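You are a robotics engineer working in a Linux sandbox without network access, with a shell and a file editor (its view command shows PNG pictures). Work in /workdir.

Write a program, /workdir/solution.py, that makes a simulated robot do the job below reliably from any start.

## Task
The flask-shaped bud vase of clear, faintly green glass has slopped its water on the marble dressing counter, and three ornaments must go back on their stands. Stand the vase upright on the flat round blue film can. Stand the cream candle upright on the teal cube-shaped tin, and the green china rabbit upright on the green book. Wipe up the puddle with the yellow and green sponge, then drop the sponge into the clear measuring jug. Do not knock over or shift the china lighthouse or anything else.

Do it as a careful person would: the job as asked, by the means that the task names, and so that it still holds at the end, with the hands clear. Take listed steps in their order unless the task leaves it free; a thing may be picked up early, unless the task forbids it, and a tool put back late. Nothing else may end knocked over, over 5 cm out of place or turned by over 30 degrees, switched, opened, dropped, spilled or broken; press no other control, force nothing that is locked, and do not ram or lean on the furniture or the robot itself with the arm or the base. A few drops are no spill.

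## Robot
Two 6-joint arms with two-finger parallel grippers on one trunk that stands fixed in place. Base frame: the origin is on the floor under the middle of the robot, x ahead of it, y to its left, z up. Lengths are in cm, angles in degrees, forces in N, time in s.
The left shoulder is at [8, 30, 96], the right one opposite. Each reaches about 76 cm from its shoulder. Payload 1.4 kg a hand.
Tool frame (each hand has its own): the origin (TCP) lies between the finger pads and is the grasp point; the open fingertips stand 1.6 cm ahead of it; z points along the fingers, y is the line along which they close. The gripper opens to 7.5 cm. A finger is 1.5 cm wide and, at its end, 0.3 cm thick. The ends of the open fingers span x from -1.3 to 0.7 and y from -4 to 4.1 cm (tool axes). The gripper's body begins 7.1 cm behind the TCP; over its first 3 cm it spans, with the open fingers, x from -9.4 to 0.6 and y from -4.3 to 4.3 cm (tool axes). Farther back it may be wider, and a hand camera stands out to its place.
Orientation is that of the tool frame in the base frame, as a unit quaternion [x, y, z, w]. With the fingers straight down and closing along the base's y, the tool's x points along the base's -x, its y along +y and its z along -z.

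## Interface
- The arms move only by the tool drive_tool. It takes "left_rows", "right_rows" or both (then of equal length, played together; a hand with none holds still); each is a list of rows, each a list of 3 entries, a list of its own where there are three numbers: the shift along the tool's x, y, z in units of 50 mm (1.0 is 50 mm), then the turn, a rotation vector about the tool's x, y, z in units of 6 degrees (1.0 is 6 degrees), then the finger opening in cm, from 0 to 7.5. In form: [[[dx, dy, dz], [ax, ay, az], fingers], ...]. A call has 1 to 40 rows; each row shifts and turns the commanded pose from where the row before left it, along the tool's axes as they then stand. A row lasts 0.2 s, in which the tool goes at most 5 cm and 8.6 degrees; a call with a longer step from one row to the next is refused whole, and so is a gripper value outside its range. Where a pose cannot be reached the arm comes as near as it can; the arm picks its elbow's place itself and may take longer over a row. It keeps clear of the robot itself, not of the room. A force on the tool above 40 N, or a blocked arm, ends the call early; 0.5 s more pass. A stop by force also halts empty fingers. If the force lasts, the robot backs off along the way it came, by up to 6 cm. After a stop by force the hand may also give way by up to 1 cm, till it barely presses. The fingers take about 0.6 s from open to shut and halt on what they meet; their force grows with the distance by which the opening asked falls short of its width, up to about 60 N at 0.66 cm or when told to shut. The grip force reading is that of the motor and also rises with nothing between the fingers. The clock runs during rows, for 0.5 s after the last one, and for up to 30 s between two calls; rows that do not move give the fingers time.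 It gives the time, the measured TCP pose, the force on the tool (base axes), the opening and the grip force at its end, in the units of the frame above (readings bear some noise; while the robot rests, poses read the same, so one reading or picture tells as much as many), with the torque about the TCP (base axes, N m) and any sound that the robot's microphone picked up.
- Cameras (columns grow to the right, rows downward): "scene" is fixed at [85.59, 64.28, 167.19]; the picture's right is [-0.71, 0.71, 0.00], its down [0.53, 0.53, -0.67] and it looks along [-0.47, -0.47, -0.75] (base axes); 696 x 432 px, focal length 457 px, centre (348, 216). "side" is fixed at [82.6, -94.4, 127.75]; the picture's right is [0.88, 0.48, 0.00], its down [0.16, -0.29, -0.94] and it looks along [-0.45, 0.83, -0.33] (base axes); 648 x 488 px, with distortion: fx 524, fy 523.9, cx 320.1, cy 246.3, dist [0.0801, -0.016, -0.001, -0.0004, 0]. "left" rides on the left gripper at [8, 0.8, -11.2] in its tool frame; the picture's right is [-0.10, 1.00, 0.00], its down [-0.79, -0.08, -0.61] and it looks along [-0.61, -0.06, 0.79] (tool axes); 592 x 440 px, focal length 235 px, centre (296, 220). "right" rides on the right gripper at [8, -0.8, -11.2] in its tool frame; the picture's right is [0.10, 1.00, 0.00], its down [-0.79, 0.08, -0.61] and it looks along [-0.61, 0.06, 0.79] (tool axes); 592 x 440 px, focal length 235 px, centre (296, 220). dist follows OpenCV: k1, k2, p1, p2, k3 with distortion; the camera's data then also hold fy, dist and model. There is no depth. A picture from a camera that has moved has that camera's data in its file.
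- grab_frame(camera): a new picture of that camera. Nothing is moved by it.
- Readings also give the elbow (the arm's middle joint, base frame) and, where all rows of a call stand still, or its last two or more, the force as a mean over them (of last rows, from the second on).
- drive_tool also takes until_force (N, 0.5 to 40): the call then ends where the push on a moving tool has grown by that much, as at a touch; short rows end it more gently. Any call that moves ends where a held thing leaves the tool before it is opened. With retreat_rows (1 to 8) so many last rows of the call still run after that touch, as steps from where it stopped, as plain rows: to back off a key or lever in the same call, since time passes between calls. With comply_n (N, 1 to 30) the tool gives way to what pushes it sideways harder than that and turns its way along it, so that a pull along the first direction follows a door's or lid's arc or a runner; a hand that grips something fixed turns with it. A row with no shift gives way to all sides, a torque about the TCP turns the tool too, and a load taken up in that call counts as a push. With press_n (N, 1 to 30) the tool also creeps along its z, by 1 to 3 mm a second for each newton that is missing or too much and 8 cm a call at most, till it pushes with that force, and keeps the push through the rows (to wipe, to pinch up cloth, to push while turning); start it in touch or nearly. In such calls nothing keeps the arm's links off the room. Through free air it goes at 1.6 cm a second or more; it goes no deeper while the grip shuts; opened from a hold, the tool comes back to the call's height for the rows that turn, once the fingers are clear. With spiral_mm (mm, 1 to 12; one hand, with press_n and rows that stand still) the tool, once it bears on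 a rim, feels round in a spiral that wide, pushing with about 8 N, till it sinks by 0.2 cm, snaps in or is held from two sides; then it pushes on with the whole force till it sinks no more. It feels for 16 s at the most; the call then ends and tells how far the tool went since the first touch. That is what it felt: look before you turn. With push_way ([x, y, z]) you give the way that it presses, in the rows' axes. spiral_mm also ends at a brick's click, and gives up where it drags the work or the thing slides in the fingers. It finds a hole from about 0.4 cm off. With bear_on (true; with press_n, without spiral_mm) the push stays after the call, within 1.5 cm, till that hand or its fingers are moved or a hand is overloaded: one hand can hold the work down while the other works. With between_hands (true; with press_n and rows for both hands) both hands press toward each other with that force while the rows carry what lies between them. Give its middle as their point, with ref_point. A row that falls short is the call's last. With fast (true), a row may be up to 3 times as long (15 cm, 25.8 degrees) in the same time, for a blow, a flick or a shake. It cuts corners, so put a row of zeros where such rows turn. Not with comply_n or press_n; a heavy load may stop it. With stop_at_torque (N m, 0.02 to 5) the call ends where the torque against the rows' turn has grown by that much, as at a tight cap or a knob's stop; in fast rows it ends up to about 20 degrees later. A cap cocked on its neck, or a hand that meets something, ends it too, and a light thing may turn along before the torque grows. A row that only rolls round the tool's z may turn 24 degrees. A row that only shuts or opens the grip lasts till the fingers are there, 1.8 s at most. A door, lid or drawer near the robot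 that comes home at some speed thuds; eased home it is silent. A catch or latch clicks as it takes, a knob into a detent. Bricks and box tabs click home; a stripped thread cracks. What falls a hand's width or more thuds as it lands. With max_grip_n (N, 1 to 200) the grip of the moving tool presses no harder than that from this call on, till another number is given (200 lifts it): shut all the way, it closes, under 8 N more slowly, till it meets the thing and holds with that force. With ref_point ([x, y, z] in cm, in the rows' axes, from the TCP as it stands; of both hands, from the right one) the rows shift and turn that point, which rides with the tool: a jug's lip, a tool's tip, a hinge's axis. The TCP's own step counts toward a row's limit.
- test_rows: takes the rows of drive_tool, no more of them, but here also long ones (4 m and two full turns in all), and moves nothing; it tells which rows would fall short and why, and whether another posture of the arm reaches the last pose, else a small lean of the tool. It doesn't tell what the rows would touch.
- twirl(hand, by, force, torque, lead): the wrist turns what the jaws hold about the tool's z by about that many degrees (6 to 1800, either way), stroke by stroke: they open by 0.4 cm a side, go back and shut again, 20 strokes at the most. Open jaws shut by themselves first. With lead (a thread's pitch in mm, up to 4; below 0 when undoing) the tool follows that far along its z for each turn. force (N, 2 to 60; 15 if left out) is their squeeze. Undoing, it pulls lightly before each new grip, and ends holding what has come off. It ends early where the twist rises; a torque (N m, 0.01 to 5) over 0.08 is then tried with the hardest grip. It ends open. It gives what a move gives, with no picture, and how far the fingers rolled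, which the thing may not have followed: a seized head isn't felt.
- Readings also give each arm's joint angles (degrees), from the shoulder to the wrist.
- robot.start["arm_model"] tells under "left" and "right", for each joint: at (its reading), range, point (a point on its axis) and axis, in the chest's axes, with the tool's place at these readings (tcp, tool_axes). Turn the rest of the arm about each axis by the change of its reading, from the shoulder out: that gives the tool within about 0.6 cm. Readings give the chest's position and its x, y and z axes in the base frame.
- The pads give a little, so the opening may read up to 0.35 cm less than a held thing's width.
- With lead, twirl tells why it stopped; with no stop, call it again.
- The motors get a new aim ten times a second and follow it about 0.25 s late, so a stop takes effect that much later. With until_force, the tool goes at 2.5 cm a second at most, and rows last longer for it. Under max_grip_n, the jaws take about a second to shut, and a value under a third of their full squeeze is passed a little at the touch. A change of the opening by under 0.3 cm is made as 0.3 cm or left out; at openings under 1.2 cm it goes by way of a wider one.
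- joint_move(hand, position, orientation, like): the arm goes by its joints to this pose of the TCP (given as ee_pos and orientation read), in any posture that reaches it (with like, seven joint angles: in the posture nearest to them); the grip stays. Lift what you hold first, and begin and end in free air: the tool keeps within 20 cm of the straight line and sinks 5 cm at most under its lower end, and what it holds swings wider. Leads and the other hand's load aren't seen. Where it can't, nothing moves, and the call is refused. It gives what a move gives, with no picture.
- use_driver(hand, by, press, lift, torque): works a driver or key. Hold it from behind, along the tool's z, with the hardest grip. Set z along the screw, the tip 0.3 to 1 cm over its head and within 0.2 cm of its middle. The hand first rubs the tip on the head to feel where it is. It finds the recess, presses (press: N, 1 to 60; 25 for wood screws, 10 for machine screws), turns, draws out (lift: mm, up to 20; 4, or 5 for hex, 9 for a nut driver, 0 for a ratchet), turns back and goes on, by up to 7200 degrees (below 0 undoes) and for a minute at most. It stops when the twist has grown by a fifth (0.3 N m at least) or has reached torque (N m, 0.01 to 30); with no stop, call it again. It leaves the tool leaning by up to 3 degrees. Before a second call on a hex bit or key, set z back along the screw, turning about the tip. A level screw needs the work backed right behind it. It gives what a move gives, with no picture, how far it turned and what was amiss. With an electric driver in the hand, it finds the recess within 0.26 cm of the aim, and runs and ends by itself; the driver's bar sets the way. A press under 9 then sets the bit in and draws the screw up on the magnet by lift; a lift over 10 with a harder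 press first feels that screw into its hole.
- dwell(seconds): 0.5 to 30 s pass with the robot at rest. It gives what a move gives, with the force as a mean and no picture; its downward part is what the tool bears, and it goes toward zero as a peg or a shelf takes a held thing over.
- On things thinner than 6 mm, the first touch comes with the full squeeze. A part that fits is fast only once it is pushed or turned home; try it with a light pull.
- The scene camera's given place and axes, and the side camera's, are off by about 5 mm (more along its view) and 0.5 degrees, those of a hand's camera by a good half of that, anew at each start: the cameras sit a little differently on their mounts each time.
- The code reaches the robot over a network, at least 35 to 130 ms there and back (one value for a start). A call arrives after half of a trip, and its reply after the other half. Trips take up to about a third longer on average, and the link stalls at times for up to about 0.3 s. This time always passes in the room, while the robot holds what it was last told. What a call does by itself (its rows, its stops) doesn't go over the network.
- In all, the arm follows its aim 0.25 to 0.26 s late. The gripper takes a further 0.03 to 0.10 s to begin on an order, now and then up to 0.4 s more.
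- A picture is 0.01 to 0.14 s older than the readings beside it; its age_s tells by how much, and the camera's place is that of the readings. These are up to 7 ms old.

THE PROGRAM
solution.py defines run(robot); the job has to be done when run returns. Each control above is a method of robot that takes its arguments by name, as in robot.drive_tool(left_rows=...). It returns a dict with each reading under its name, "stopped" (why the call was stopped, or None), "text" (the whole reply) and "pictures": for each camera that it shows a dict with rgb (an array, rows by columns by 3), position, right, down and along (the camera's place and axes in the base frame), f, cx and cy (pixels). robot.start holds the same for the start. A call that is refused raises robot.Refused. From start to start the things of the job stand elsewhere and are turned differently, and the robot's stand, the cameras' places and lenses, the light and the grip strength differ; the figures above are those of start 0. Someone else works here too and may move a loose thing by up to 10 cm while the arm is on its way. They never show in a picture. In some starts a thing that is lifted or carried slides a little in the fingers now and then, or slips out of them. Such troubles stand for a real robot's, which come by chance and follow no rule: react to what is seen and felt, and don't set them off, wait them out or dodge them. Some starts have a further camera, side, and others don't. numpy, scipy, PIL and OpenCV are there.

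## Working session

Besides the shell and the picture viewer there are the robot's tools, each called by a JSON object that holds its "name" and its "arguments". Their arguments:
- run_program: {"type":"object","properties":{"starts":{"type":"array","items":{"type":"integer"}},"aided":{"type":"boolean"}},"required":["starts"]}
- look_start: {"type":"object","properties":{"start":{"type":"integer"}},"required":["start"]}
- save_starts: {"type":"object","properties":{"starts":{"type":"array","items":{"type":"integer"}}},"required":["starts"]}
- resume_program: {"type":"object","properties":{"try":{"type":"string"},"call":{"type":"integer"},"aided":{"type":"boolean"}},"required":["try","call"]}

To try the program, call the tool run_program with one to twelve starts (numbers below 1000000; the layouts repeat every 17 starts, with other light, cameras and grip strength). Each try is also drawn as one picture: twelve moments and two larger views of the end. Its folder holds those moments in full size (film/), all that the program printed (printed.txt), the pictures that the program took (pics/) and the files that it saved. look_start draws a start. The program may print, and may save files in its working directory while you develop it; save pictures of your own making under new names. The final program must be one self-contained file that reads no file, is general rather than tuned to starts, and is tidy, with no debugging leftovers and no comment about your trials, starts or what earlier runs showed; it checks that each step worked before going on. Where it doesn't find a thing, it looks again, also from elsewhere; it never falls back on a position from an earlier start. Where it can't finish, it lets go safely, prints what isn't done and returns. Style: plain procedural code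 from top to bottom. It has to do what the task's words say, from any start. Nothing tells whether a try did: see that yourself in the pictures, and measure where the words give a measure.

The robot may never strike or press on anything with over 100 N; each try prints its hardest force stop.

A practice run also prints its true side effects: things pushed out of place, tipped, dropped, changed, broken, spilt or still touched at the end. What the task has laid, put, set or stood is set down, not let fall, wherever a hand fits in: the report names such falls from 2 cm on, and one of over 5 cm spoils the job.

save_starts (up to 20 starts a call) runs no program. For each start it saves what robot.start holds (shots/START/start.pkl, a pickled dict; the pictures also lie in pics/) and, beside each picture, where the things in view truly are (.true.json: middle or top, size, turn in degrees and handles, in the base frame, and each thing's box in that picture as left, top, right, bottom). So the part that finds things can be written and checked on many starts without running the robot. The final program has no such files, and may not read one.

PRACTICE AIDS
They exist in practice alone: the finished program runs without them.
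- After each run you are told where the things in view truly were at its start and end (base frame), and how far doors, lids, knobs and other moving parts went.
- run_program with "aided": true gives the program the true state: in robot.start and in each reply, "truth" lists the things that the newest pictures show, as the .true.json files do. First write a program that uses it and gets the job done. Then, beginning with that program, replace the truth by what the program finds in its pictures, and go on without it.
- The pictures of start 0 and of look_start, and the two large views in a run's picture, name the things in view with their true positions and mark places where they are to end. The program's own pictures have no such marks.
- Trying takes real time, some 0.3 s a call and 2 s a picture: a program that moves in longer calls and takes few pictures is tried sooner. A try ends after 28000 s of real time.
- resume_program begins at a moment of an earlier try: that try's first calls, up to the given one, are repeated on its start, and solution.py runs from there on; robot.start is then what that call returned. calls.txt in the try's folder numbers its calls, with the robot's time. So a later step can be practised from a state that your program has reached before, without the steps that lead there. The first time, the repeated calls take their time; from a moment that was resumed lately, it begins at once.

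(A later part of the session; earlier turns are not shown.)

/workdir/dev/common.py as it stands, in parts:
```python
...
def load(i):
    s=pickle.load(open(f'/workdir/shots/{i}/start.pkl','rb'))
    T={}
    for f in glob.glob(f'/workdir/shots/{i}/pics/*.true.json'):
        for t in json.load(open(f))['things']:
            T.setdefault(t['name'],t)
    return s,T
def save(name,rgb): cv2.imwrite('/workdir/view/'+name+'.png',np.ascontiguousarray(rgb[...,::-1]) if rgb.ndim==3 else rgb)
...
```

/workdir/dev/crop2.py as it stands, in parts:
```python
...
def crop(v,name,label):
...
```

{"name": "run_program", "arguments": {"starts": [115,116,117,118,119]}}

```text
start 115: the program ran to its end; ended at 314 s after 251 calls; force stops 0; side effects: none; picture: runs/029_start115/film.png
truly, at the start (base frame, cm): green glass bud vase middle [60.2, -1.2, 87.5], turned -42.0 degrees; film can middle [60.0, 17.0, 82.0], turned 0.0 degrees; pillar candle middle [46.3, -1.8, 86.0], turned -19.0 degrees; tea tin middle [59.7, -24.7, 85.0], turned 178.0 degrees; china rabbit middle [42.4, -24.6, 86.0], turned 150.0 degrees; book middle [48.8, -49.7, 82.3], turned 135.0 degrees; sponge middle [45.8, 29.6, 82.7]; measuring jug middle [49.7, 47.2, 88.3], turned 156.0 degrees; china lighthouse middle [62.3, -13.9, 87.3], turned -174.0 degrees; penlight battery middle [72.0, 29.8, 82.1], turned 0.0 degrees; penlight battery middle [72.0, 33.8, 82.1], turned 0.0 degrees; battery tray middle [72.0, 36.0, 81.6], turned -90.0 degrees; penlight battery middle [72.0, 37.8, 82.1], turned 0.0 degrees; penlight battery middle [72.0, 41.8, 82.1], turned 0.0 degrees; certificate card middle [71.0, 15.0, 81.2], turned -86.0 degrees; certificate card middle [71.0, 15.0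, 81.1], turned -90.0 degrees
truly, at the end (base frame, cm): green glass bud vase middle [60.6, 16.5, 89.4], turned -35.0 degrees; film can middle [60.0, 17.0, 82.0], turned 0.0 degrees; pillar candle middle [60.4, -24.7, 94.0], turned -18.0 degrees; tea tin middle [59.7, -24.7, 85.0], turned 178.0 degrees; china rabbit middle [48.0, -50.9, 88.5], turned 110.0 degrees; book middle [48.8, -49.7, 82.3], turned 135.0 degrees; sponge middle [51.4, 46.5, 85.9]; measuring jug middle [49.7, 47.2, 88.3], turned 156.0 degrees; china lighthouse middle [62.3, -13.9, 87.3], turned -174.0 degrees
truly, parts that move: photo scanner lamp carriage slides from 0 (shut) to 230 (open) mm: 0 at the start, 0 to 0 on the way, 0 at the end; keepsakes top drawer slides from 0 (shut) to 360 (open) mm: 0 at the start, 0 to 0 on the way, 0 at the end; photo scanner scan key slides from 0 (shut) to 4 (open) mm: -0 at the start, -0 to -0 on the way, -0 at the end; photo scanner lid turns from 0 (shut) to 100 (open) degrees: -0 at the start, -0 to -0 on the way, -0 at the end; moisture meter power key slides from 0 (shut) to 4 (open) mm: -0 at the start, -0 to -0 on the way, -0 at the end; packing top drawer slides from 0 (shut) to 360 (open) mm: 0 at the start, 0 to 0 on the way, 0 at the end
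All done.

start 116: the program ran to its end; ended at 345 s after 281 calls; force stops 0; side effects: none; picture: runs/029_start116/film.png
truly, at the start (base frame, cm): green glass bud vase middle [56.5, -0.8, 87.5], turned -90.0 degrees; film can middle [63.8, 21.0, 82.0], turned -87.0 degrees; pillar candle middle [48.6, -10.7, 86.0], turned -157.0 degrees; tea tin middle [62.5, -23.3, 85.0], turned -49.0 degrees; china rabbit middle [49.7, -22.9, 86.0], turned -46.0 degrees; book middle [53.3, -43.1, 82.3], turned -99.0 degrees; sponge middle [47.9, 22.8, 82.7]; measuring jug middle [56.5, 46.9, 88.3], turned 155.0 degrees; china lighthouse middle [65.7, -7.1, 87.3], turned 168.0 degrees; photo scanner scan key middle [75.0, -21.0, 86.4], slid to -0.0 (shut 0.0, open 0.4); mounted photo middle [75.5, -36.0, 81.1], turned -93.0 degrees; penlight battery middle [77.0, 29.8, 82.1], turned 0.0 degrees; penlight battery middle [77.0, 33.8, 82.1], turned 0.0 degrees; battery tray middle [77.0, 36.0, 81.6], turned -90.0 degrees; penlight battery middle [77.0, 37.8, 82.1], turned 0.0 degrees; penny coin middle [58.0, 64.0, 81.5], turned -78.0 degrees
truly, at the end (base frame, cm): green glass bud vase middle [64.6, 21.1, 89.4], turned -90.0 degrees; film can middle [63.8, 21.0, 82.0], turned -87.0 degrees; pillar candle middle [63.1, -23.3, 94.0], turned -152.0 degrees; tea tin middle [62.5, -23.3, 85.0], turned -49.0 degrees; china rabbit middle [53.1, -43.3, 88.5], turned -76.0 degrees; book middle [53.3, -43.1, 82.3], turned -99.0 degrees; sponge middle [58.1, 46.1, 86.0]; measuring jug middle [56.5, 46.9, 88.3], turned 155.0 degrees; china lighthouse middle [65.7, -7.1, 87.3], turned 168.0 degrees
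truly, parts that move: photo scanner scan key slides from 0 (shut) to 4 (open) mm: -0 at the start, -0 to -0 on the way, -0 at the end; keepsakes top drawer slides from 0 (shut) to 360 (open) mm: 0 at the start, 0 to 0 on the way, 0 at the end; photo scanner lamp carriage slides from 0 (shut) to 230 (open) mm: 0 at the start, 0 to 0 on the way, 0 at the end; photo scanner lid turns from 0 (shut) to 100 (open) degrees: -0 at the start, -0 to -0 on the way, -0 at the end; hair dryer switch turns from 0 (shut) to 100 (open) degrees: 0 at the start, 0 to 0 on the way, 0 at the end; moisture meter power key slides from 0 (shut) to 4 (open) mm: -0 at the start, -0 to -0 on the way, -0 at the end; packing top drawer slides from 0 (shut) to 360 (open) mm: 0 at the start, 0 to 0 on the way, 0 at the end
All done.

start 117: the program ran to its end; ended at 321 s after 249 calls; force stops 0; side effects: none; picture: runs/029_start117/film.png
truly, at the start (base frame, cm): green glass bud vase middle [44.3, -3.3, 87.5], turned -96.0 degrees; film can middle [54.0, 15.1, 82.0], turned -91.0 degrees; pillar candle middle [43.2, -13.6, 86.0], turned -158.0 degrees; tea tin middle [52.6, -25.3, 85.0], turned -2.0 degrees; china rabbit middle [37.0, -24.5, 86.0], turned 154.0 degrees; book middle [42.4, -52.0, 82.3], turned -49.0 degrees; sponge middle [39.3, 25.7, 82.7]; measuring jug middle [48.0, 47.2, 88.3], turned 159.0 degrees; china lighthouse middle [54.4, -10.2, 87.3], turned 125.0 degrees; photo scanner scan key middle [65.0, -21.0, 86.4], slid to -0.0 (shut 0.0, open 0.4); mounted photo middle [65.5, -36.0, 81.1], turned -93.0 degrees; penlight battery middle [67.0, 29.8, 82.1], turned 0.0 degrees; penlight battery middle [67.0, 33.8, 82.1], turned 0.0 degrees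; battery tray middle [67.0, 36.0, 81.6], turned -90.0 degrees; penlight battery middle [67.0, 37.8, 82.1], turned 0.0 degrees; penlight battery middle [67.0, 41.8, 82.1], turned 0.0 degrees
truly, at the end (base frame, cm): green glass bud vase middle [55.1, 15.2, 89.4], turned -95.0 degrees; film can middle [54.3, 15.3, 82.0], turned -94.0 degrees; pillar candle middle [53.0, -25.6, 94.0], turned -159.0 degrees; tea tin middle [52.6, -25.3, 85.0], turned -2.0 degrees; china rabbit middle [42.4, -51.9, 88.5], turned 154.0 degrees; book middle [42.4, -52.0, 82.3], turned -49.0 degrees; sponge middle [48.7, 46.2, 86.2]; measuring jug middle [48.0, 47.2, 88.3], turned 159.0 degrees; china lighthouse middle [54.4, -10.2, 87.3], turned 125.0 degrees
truly, parts that move: photo scanner scan key slides from 0 (shut) to 4 (open) mm: -0 at the start, -0 to -0 on the way, -0 at the end; photo scanner lamp carriage slides from 0 (shut) to 230 (open) mm: 0 at the start, 0 to 0 on the way, 0 at the end; keepsakes top drawer slides from 0 (shut) to 360 (open) mm: 0 at the start, 0 to 0 on the way, 0 at the end; photo scanner lid turns from 0 (shut) to 100 (open) degrees: -0 at the start, -0 to -0 on the way, -0 at the end; packing top drawer slides from 0 (shut) to 360 (open) mm: 0 at the start, 0 to 0 on the way, 0 at the end; moisture meter power key slides from 0 (shut) to 4 (open) mm: -0 at the start, -0 to -0 on the way, -0 at the end; keepsakes second drawer slides from 0 (shut) to 360 (open) mm: 0 at the start, 0 to 0 on the way, 0 at the end
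All done.

start 118: the program ran to its end; ended at 293 s after 236 calls; force stops 0; side effects: none; picture: runs/029_start118/film.png
truly, at the start (base frame, cm): green glass bud vase middle [45.7, -3.0, 87.5], turned -149.0 degrees; film can middle [58.8, 17.6, 82.0], turned -87.0 degrees; pillar candle middle [44.5, -24.4, 86.0], turned -78.0 degrees; tea tin middle [61.8, -20.3, 85.0], turned -5.0 degrees; china rabbit middle [51.6, -13.1, 86.0], turned -15.0 degrees; book middle [53.9, -48.9, 82.3], turned -150.0 degrees; sponge middle [45.2, 29.1, 82.7]; measuring jug middle [47.4, 45.7, 88.3], turned 141.0 degrees; china lighthouse middle [59.4, -6.6, 87.3], turned 1.0 degrees; penlight battery middle [72.0, 29.8, 82.1], turned 0.0 degrees; penlight battery middle [72.0, 33.8, 82.1], turned 0.0 degrees; battery tray middle [72.0, 36.0, 81.6], turned -90.0 degrees; penlight battery middle [72.0, 37.8, 82.1], turned 0.0 degrees; penlight battery middle [72.0, 41.8, 82.1], turned 0.0 degrees; certificate card middle [71.0, 15.0, 81.2], turned -86.0 degrees; certificate card middle [71.0, 15.0, 81.1], turned -90.0 degrees
truly, at the end (base frame, cm): green glass bud vase middle [59.8, 17.8, 89.4], turned -150.0 degrees; film can middle [58.8, 17.6, 82.0], turned -87.0 degrees; pillar candle middle [62.2, -20.3, 94.0], turned -77.0 degrees; tea tin middle [61.8, -20.3, 85.0], turned -4.0 degrees; china rabbit middle [54.2, -49.3, 88.5], turned -14.0 degrees; book middle [53.9, -48.9, 82.3], turned -150.0 degrees; sponge middle [48.3, 44.7, 86.2]; measuring jug middle [47.4, 45.7, 88.3], turned 141.0 degrees; china lighthouse middle [59.4, -6.6, 87.3], turned 1.0 degrees
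truly, parts that move: keepsakes top drawer slides from 0 (shut) to 360 (open) mm: 0 at the start, 0 to 0 on the way, 0 at the end; photo scanner scan key slides from 0 (shut) to 4 (open) mm: -0 at the start, -0 to -0 on the way, -0 at the end; photo scanner lamp carriage slides from 0 (shut) to 230 (open) mm: 0 at the start, 0 to 0 on the way, 0 at the end; photo scanner lid turns from 0 (shut) to 100 (open) degrees: -0 at the start, -0 to -0 on the way, -0 at the end; hair dryer switch turns from 0 (shut) to 100 (open) degrees: 0 at the start, 0 to 0 on the way, 0 at the end; packing top drawer slides from 0 (shut) to 360 (open) mm: 0 at the start, 0 to 0 on the way, 0 at the end; moisture meter power key slides from 0 (shut) to 4 (open) mm: -0 at the start, -0 to -0 on the way, -0 at the end
All done.

start 119: the program ran to its end; ended at 310 s after 233 calls; force stops 0; side effects: none; picture: runs/029_start119/film.png
truly, at the start (base frame, cm): green glass bud vase middle [55.5, -2.7, 87.5], turned 150.0 degrees; film can middle [55.0, 12.0, 82.0], turned 0.0 degrees; pillar candle middle [44.4, -14.3, 86.0], turned -180.0 degrees; tea tin middle [53.9, -28.8, 85.0], turned -175.0 degrees; china rabbit middle [38.6, -26.2, 86.0], turned -32.0 degrees; book middle [46.7, -47.0, 82.3], turned 122.0 degrees; sponge middle [40.9, 20.4, 82.7]; measuring jug middle [50.8, 41.3, 88.3], turned 162.0 degrees; china lighthouse middle [53.1, -18.7, 87.3], turned 111.0 degrees; photo scanner scan key middle [65.0, -26.0, 86.4], slid to -0.0 (shut 0.0, open 0.4); penny coin middle [48.0, 59.0, 81.5], turned -78.0 degrees; penlight battery middle [67.0, 28.8, 82.1], turned 0.0 degrees; penlight battery middle [67.0, 32.8, 82.1], turned 0.0 degrees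; battery tray middle [67.0, 31.0, 81.6], turned -90.0 degrees; mounted photo middle [65.5, -41.0, 81.1], turned -93.0 degrees; nickel coin middle [52.6, 59.2, 81.5], turned 8.0 degrees
truly, at the end (base frame, cm): green glass bud vase middle [55.4, 12.0, 89.4], turned 150.0 degrees; film can middle [55.0, 12.0, 82.0], turned 0.0 degrees; pillar candle middle [54.9, -28.6, 94.0], turned -177.0 degrees; tea tin middle [53.9, -28.8, 85.0], turned -175.0 degrees; china rabbit middle [46.6, -47.6, 88.5], turned -60.0 degrees; book middle [46.7, -47.0, 82.3], turned 122.0 degrees; sponge middle [52.1, 40.8, 86.2]; measuring jug middle [50.8, 41.3, 88.3], turned 162.0 degrees; china lighthouse middle [53.1, -18.7, 87.3], turned 111.0 degrees; penny coin middle [48.0, 59.0, 81.5], turned -78.0 degrees; photo scanner scan key middle [65.0, -26.0, 86.4], slid to -0.0 (shut 0.0, open 0.4)
truly, parts that move: photo scanner scan key slides from 0 (shut) to 4 (open) mm: -0 at the start, -0 to -0 on the way, -0 at the end; photo scanner lamp carriage slides from 0 (shut) to 230 (open) mm: 0 at the start, 0 to 0 on the way, 0 at the end; keepsakes top drawer slides from 0 (shut) to 360 (open) mm: 0 at the start, 0 to 0 on the way, 0 at the end; photo scanner lid turns from 0 (shut) to 100 (open) degrees: -0 at the start, -0 to -0 on the way, -0 at the end; packing top drawer slides from 0 (shut) to 360 (open) mm: 0 at the start, 0 to 0 on the way, 0 at the end; hair dryer switch turns from 0 (shut) to 100 (open) degrees: 0 at the start, 0 to 0 on the way, 0 at the end
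All done.
```

```bash
cd /workdir && cmp solution.py dev/final_v3.py && cmp solution.py runs/029_start119/solution.py && echo same && K=14 python3 dev/resid.py view/resid.png '028_*' '029_*' && python3 - <<'E'
import glob
from PIL import Image, ImageDraw
M=Image.new('RGB',(1800,3*288))
for i,s in enumerate(range(103,120)):
    f=sorted(glob.glob(f'runs/02[89]_start{s}/pics/*_scene.png'))[-1]
    im=Image.open(f).convert('RGB').crop((90,30,510,432)).resize((300,288),Image.LANCZOS)
    ImageDraw.Draw(im).text((5,5),str(s),fill=(255,255,0))
    M.paste(im,(300*(i%6),288*(i//6)))
M.save('view/end028.png')
E
```

```text
same
```

View /workdir/view/resid.png

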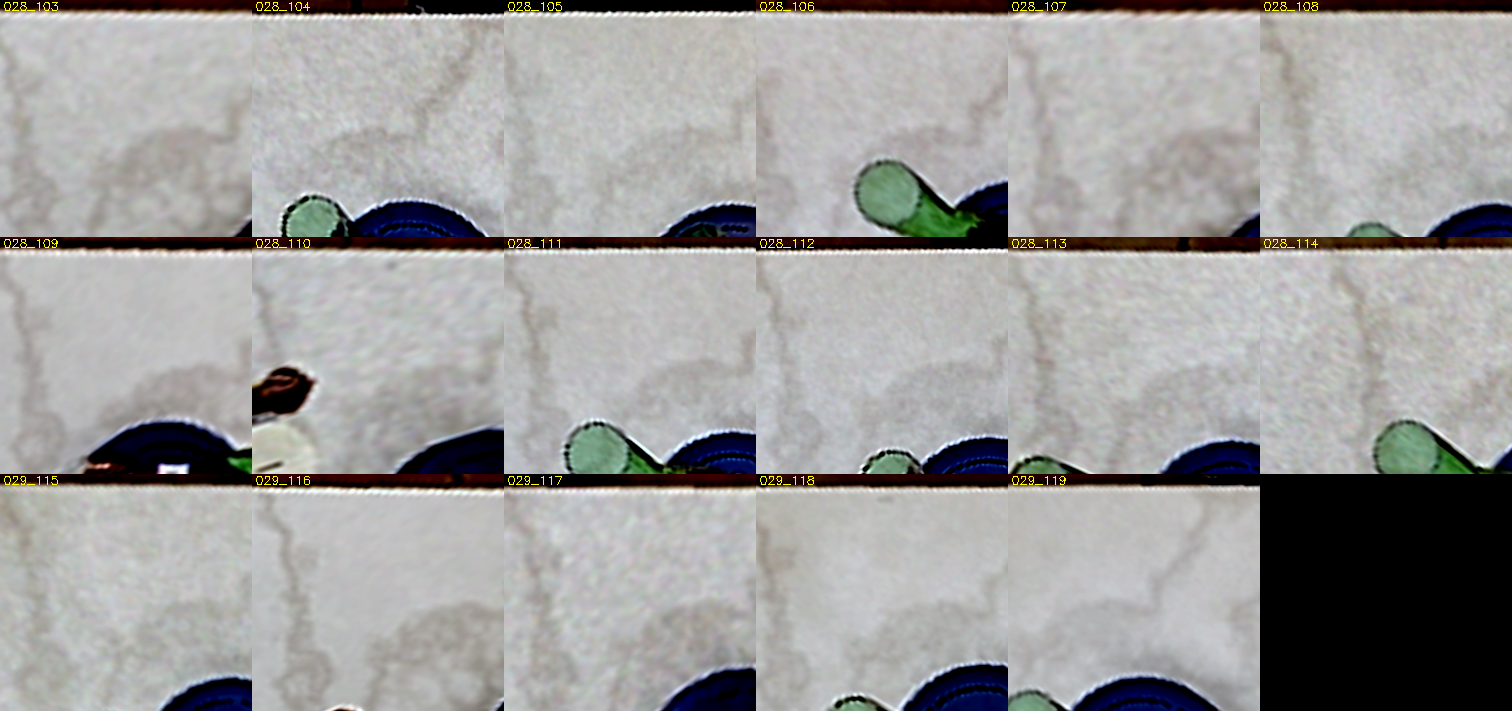

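View /workdir/view/end028.png

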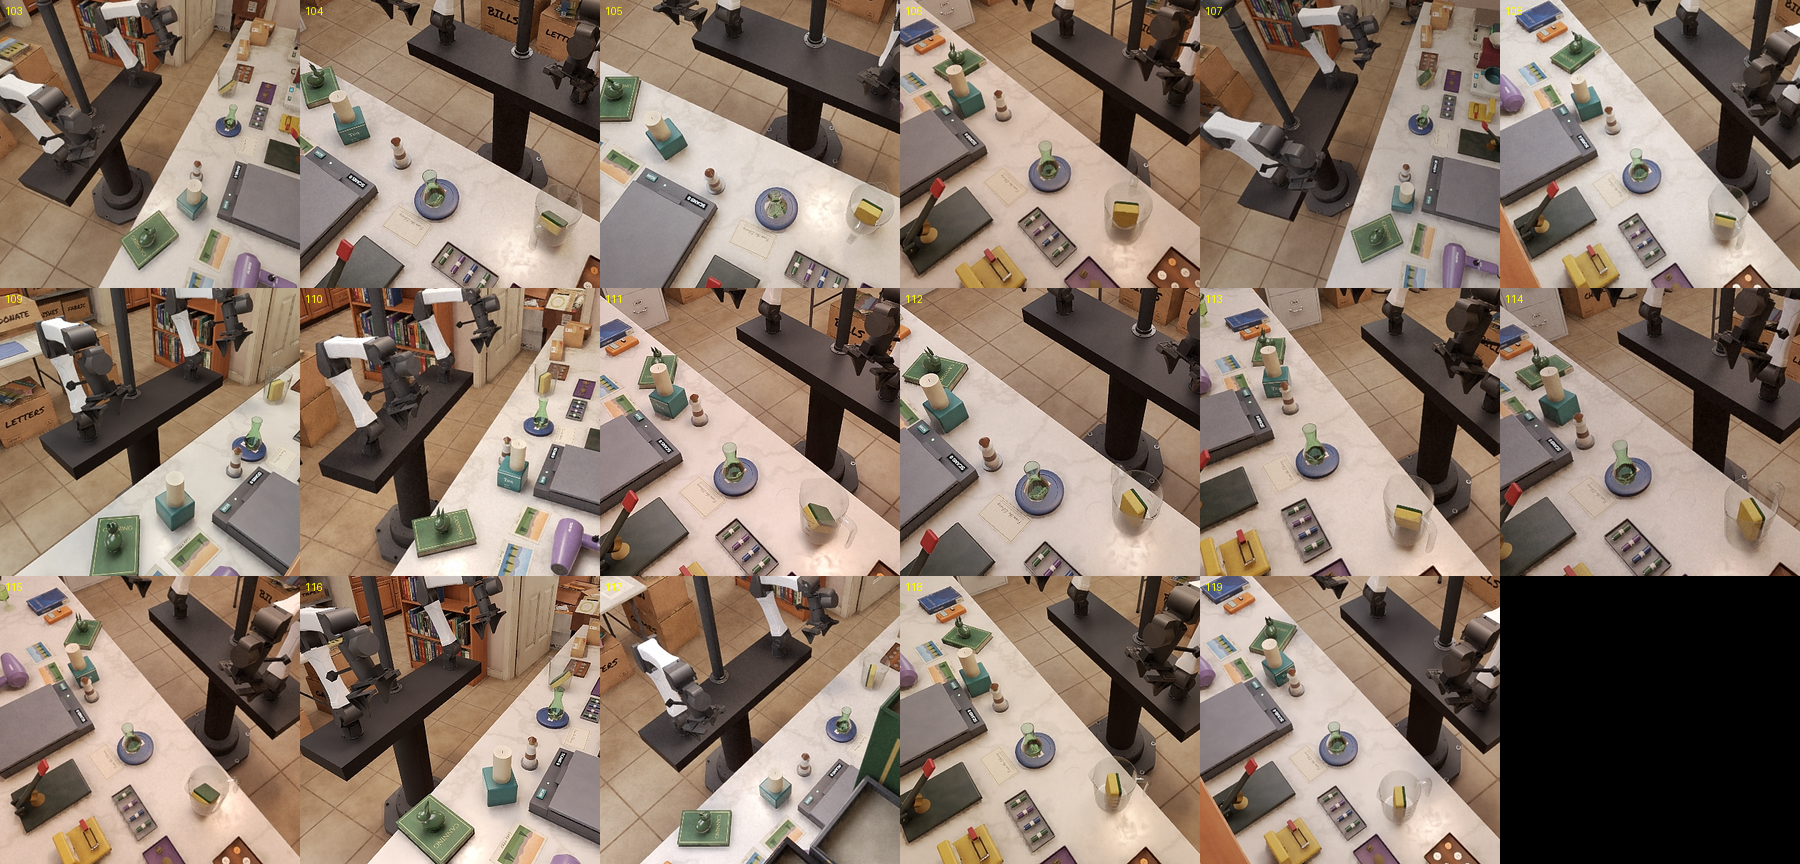

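View /workdir/runs/029_start116/film.png

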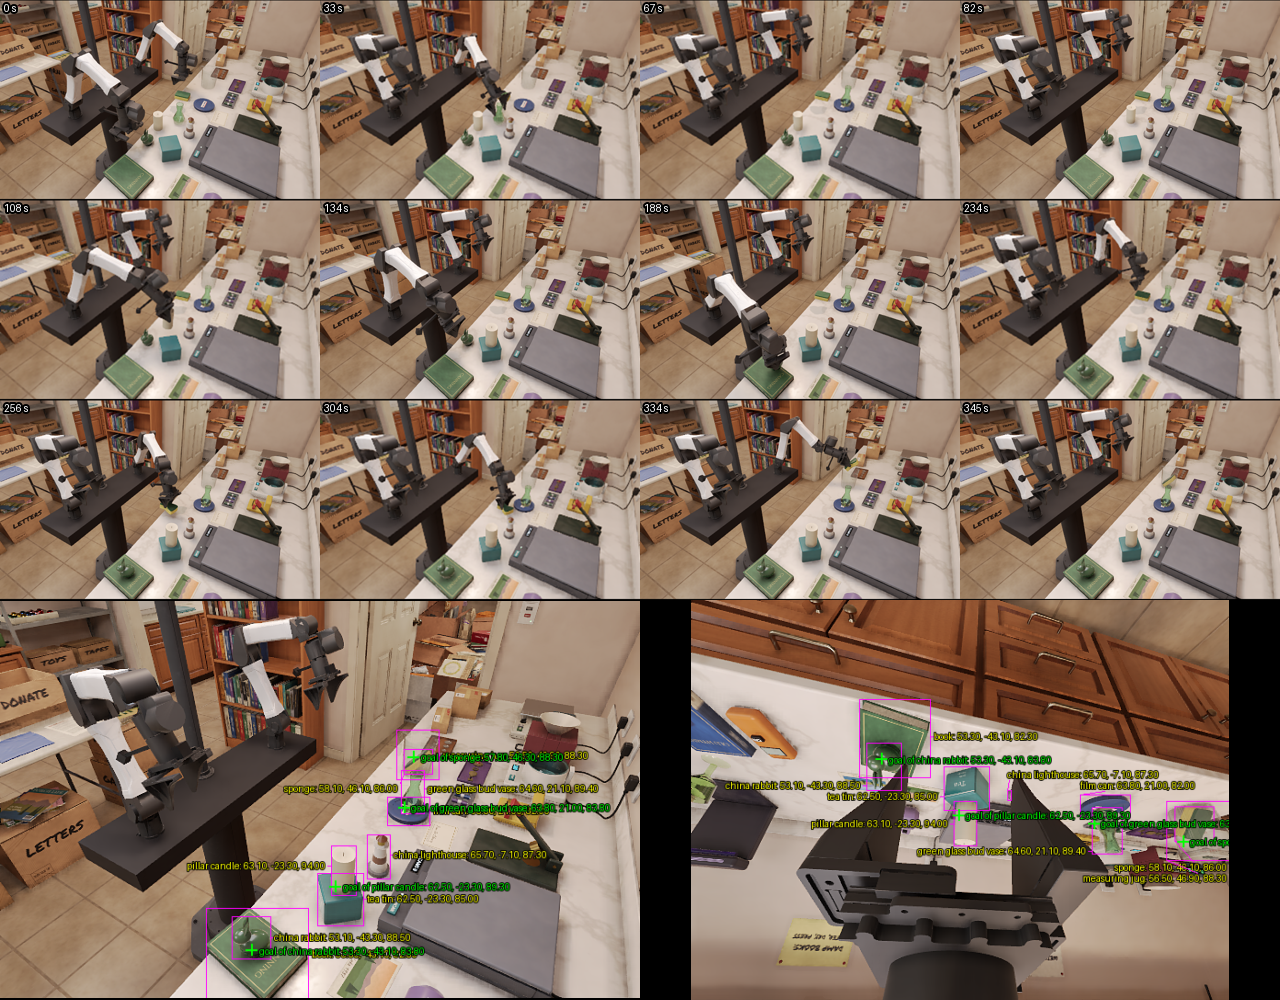

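```bash
cd /workdir && python3 - <<'E'
import glob
from PIL import Image, ImageDraw
for s,box in ((116,(230,130,500,400)),(105,(100,110,520,330))):
    fs=sorted(glob.glob(f'runs/02[89]_start{s}/pics/*_scene.png'))
    w=200;h=int(w*(box[3]-box[1])/(box[2]-box[0]))
    if s==105: w=280;h=147
    n=1800//w
    M=Image.new('RGB',(n*w,h*((len(fs)+n-1)//n)))
    for i,f in enumerate(fs):
        im=Image.open(f).convert('RGB').crop(box).resize((w,h),Image.LANCZOS)
        ImageDraw.Draw(im).text((3,3),f.split('/')[-1][:3],fill=(255,255,0))
        M.paste(im,(w*(i%n),h*(i//n)))
    M.save(f'view/seq{s}.png')
E
for d in runs/02[89]_*; do echo -n "$(basename $d) $(ls $d/pics/*_scene.png | wc -l); "; done
```

```text
028_start103 32; 028_start104 32; 028_start105 34; 028_start106 33; 028_start107 32; 028_start108 32; 028_start109 32; 028_start110 32; 028_start111 32; 028_start112 38; 028_start113 32; 028_start114 34; 029_start115 38; 029_start116 38; 029_start117 34; 029_start118 32; 029_start119 34; 
```

View /workdir/view/seq116.png

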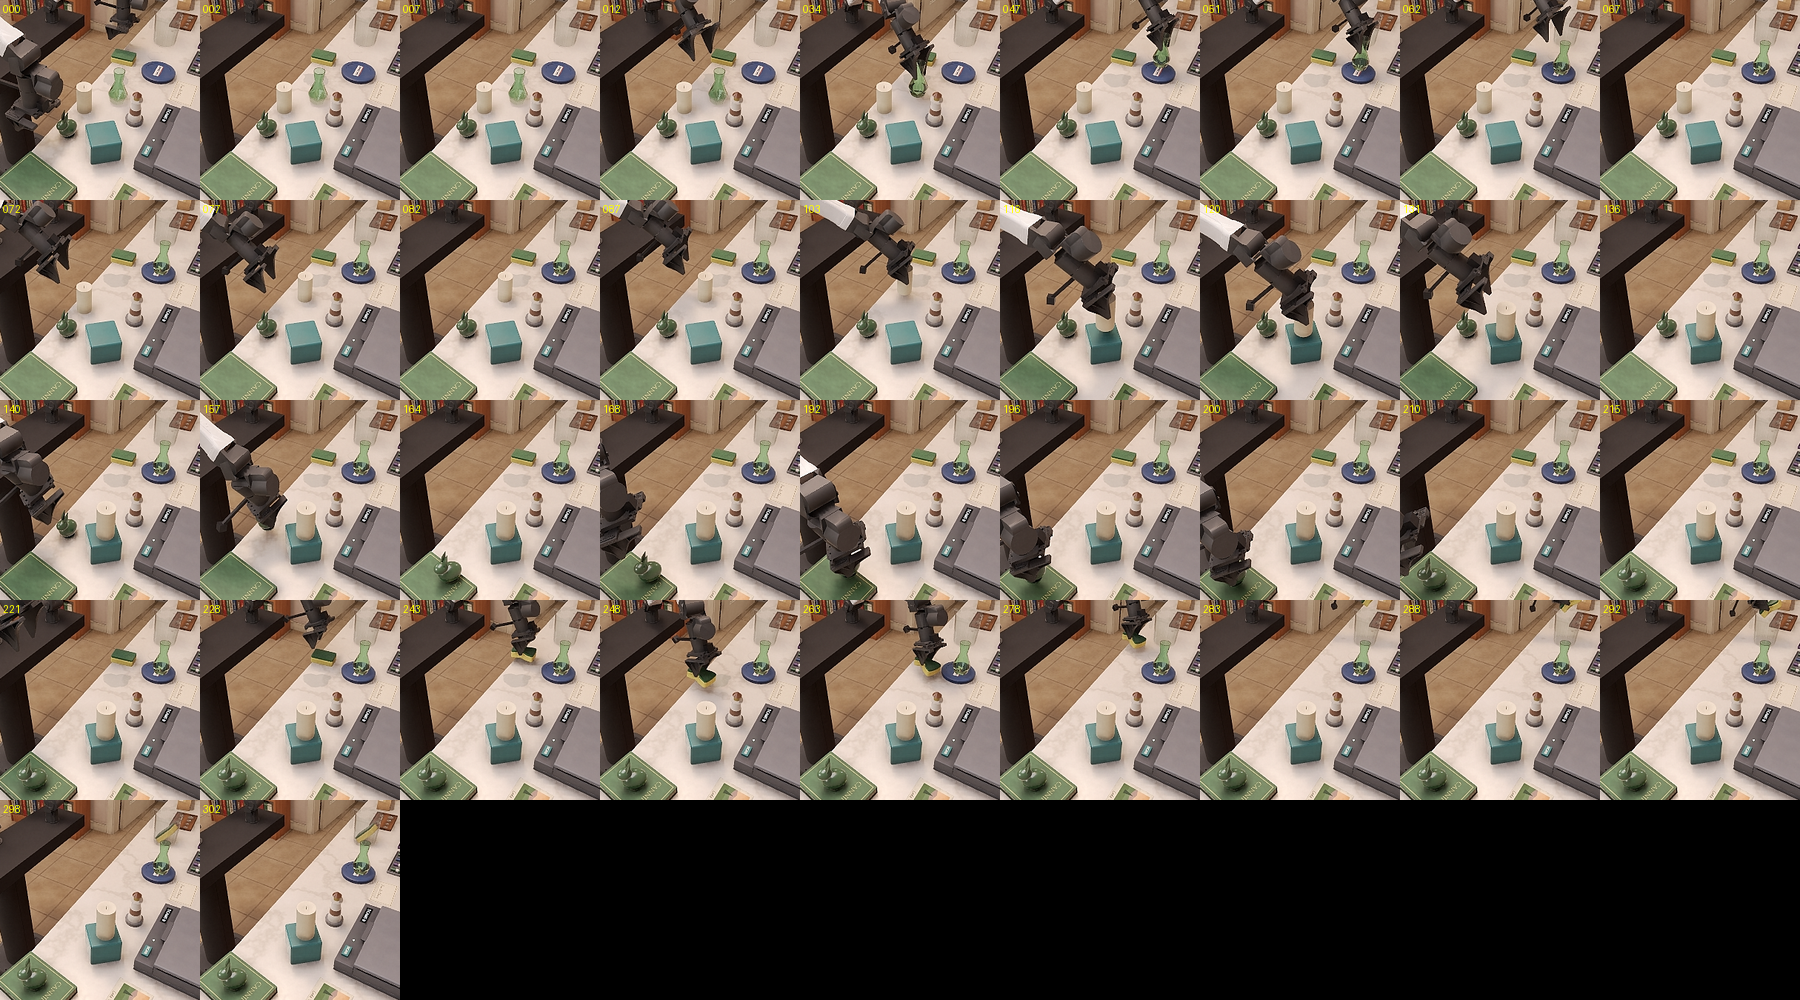

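View /workdir/view/seq105.png

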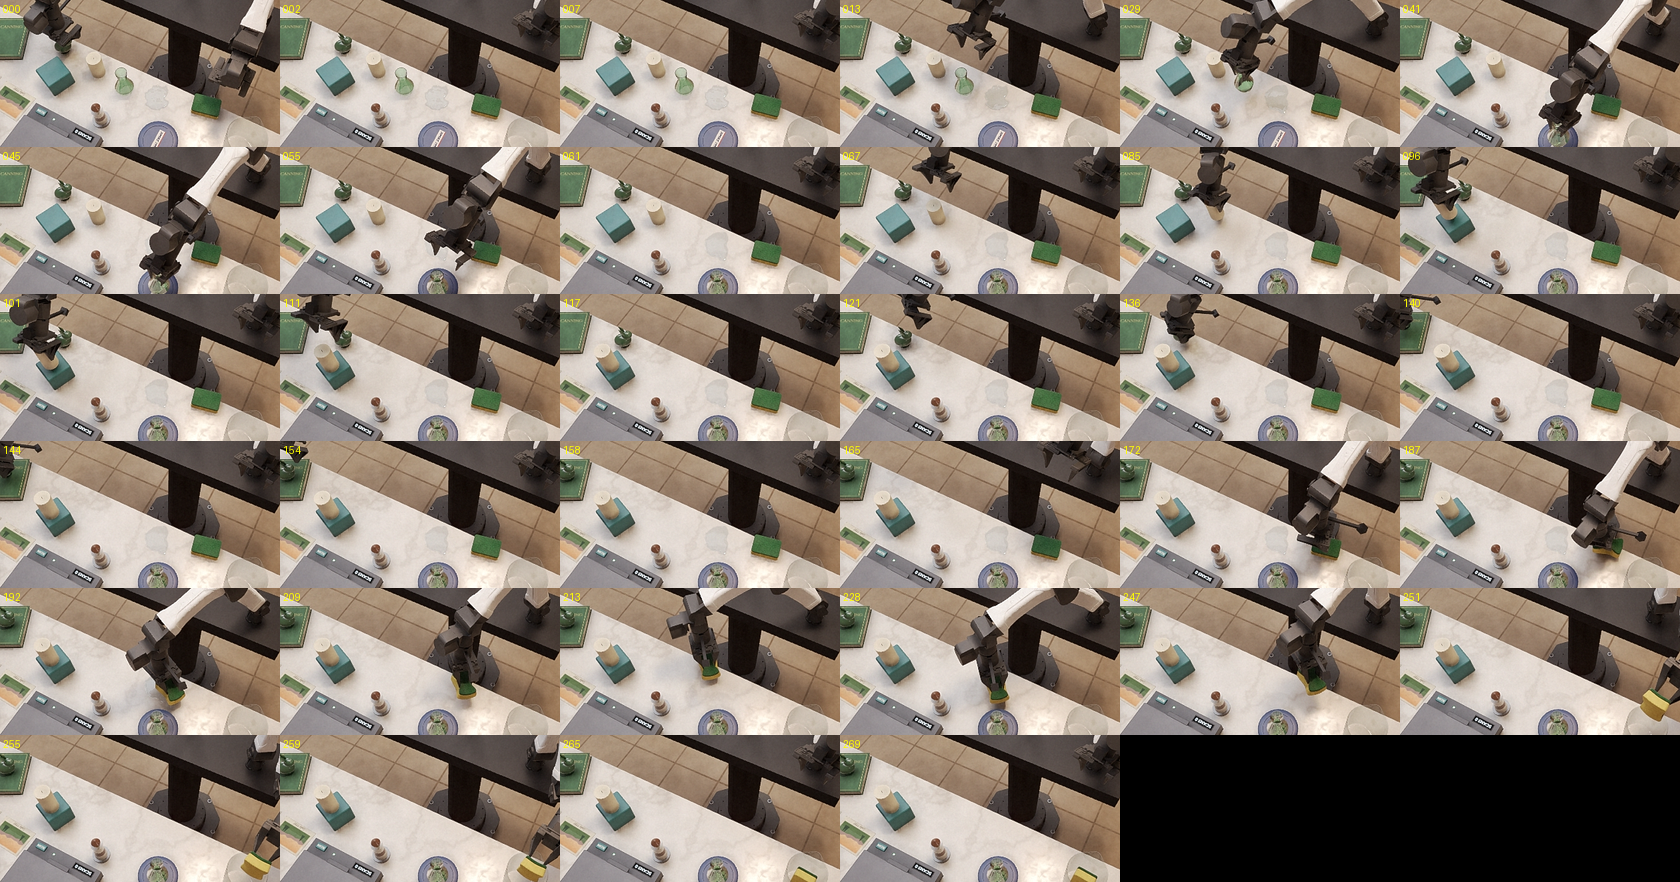

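```bash
cd /workdir && python3 - <<'E'
import glob, json, numpy as np
from PIL import Image, ImageDraw
def sheet(s,w=150):
    fs=sorted(glob.glob(f'runs/02[89]_start{s}/pics/*_scene.png'))[2:]
    c=json.load(open(fs[0][:-4]+'.json'))
    P=np.array([[x,y,z] for x in (42,62) for y in (-52,30) for z in (81,96)])-c['position']
    u=c['cx']+c['f']*(P@c['right'])/(P@c['along']); v=c['cy']+c['f']*(P@c['down'])/(P@c['along'])
    box=tuple(int(a) for a in (u.min(),v.min(),u.max(),min(v.max(),432)))
    h=int(w*(box[3]-box[1])/(box[2]-box[0])); n=1800//w
    M=Image.new('RGB',(n*w,h*((len(fs)+n-1)//n)+6))
    for i,f in enumerate(fs):
        im=Image.open(f).convert('RGB').crop(box).resize((w,h),Image.LANCZOS)
        ImageDraw.Draw(im).text((3,3),f'{s} '+f.split('/')[-1][:3],fill=(255,255,0))
        M.paste(im,(w*(i%n),h*(i//n)))
    return np.array(M)
Image.fromarray(np.vstack([sheet(s,180) for s in (114,115)])).save('view/seqA.png')
Image.fromarray(np.vstack([sheet(s,180) for s in (117,119)])).save('view/seqB.png')
E
for s in 112 114 115 116 117 119 118; do echo -n "$s: "; ls runs/02[89]_start$s/pics/*_scene.png | sed -E 's#.*/([0-9]+)_scene.png#\1#' | awk 'NR>1{printf "%d ",$1-p}{p=$1}'; echo; done
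```

```text
112: 2 5 5 17 9 5 10 5 5 15 9 5 10 6 5 17 14 4 10 4 4 18 5 5 11 4 6 7 17 4 14 17 4 4 4 6 4 
114: 2 5 5 5 5 16 10 4 11 6 5 17 11 5 10 4 4 15 5 5 11 5 6 7 14 4 15 18 4 4 5 6 4 
115: 2 5 5 5 5 5 4 6 10 13 4 10 5 5 21 15 4 10 5 4 13 5 4 9 5 6 7 14 4 5 14 18 4 4 4 6 4 
116: 2 5 5 22 13 4 11 5 5 5 5 5 16 13 4 11 5 4 17 7 4 24 4 4 10 5 6 7 15 5 15 15 5 5 4 6 4 
117: 2 5 5 6 5 22 14 5 10 6 5 16 11 4 10 5 4 18 4 5 8 5 6 7 18 5 18 19 4 5 4 6 4 
119: 2 5 5 16 9 6 10 5 5 5 4 17 13 4 10 6 4 16 5 4 10 4 6 7 14 4 16 18 5 4 4 6 4 
118: 2 5 5 20 13 4 10 5 5 16 11 5 9 6 5 22 6 5 10 5 6 7 13 4 18 19 4 4 4 6 4 
```

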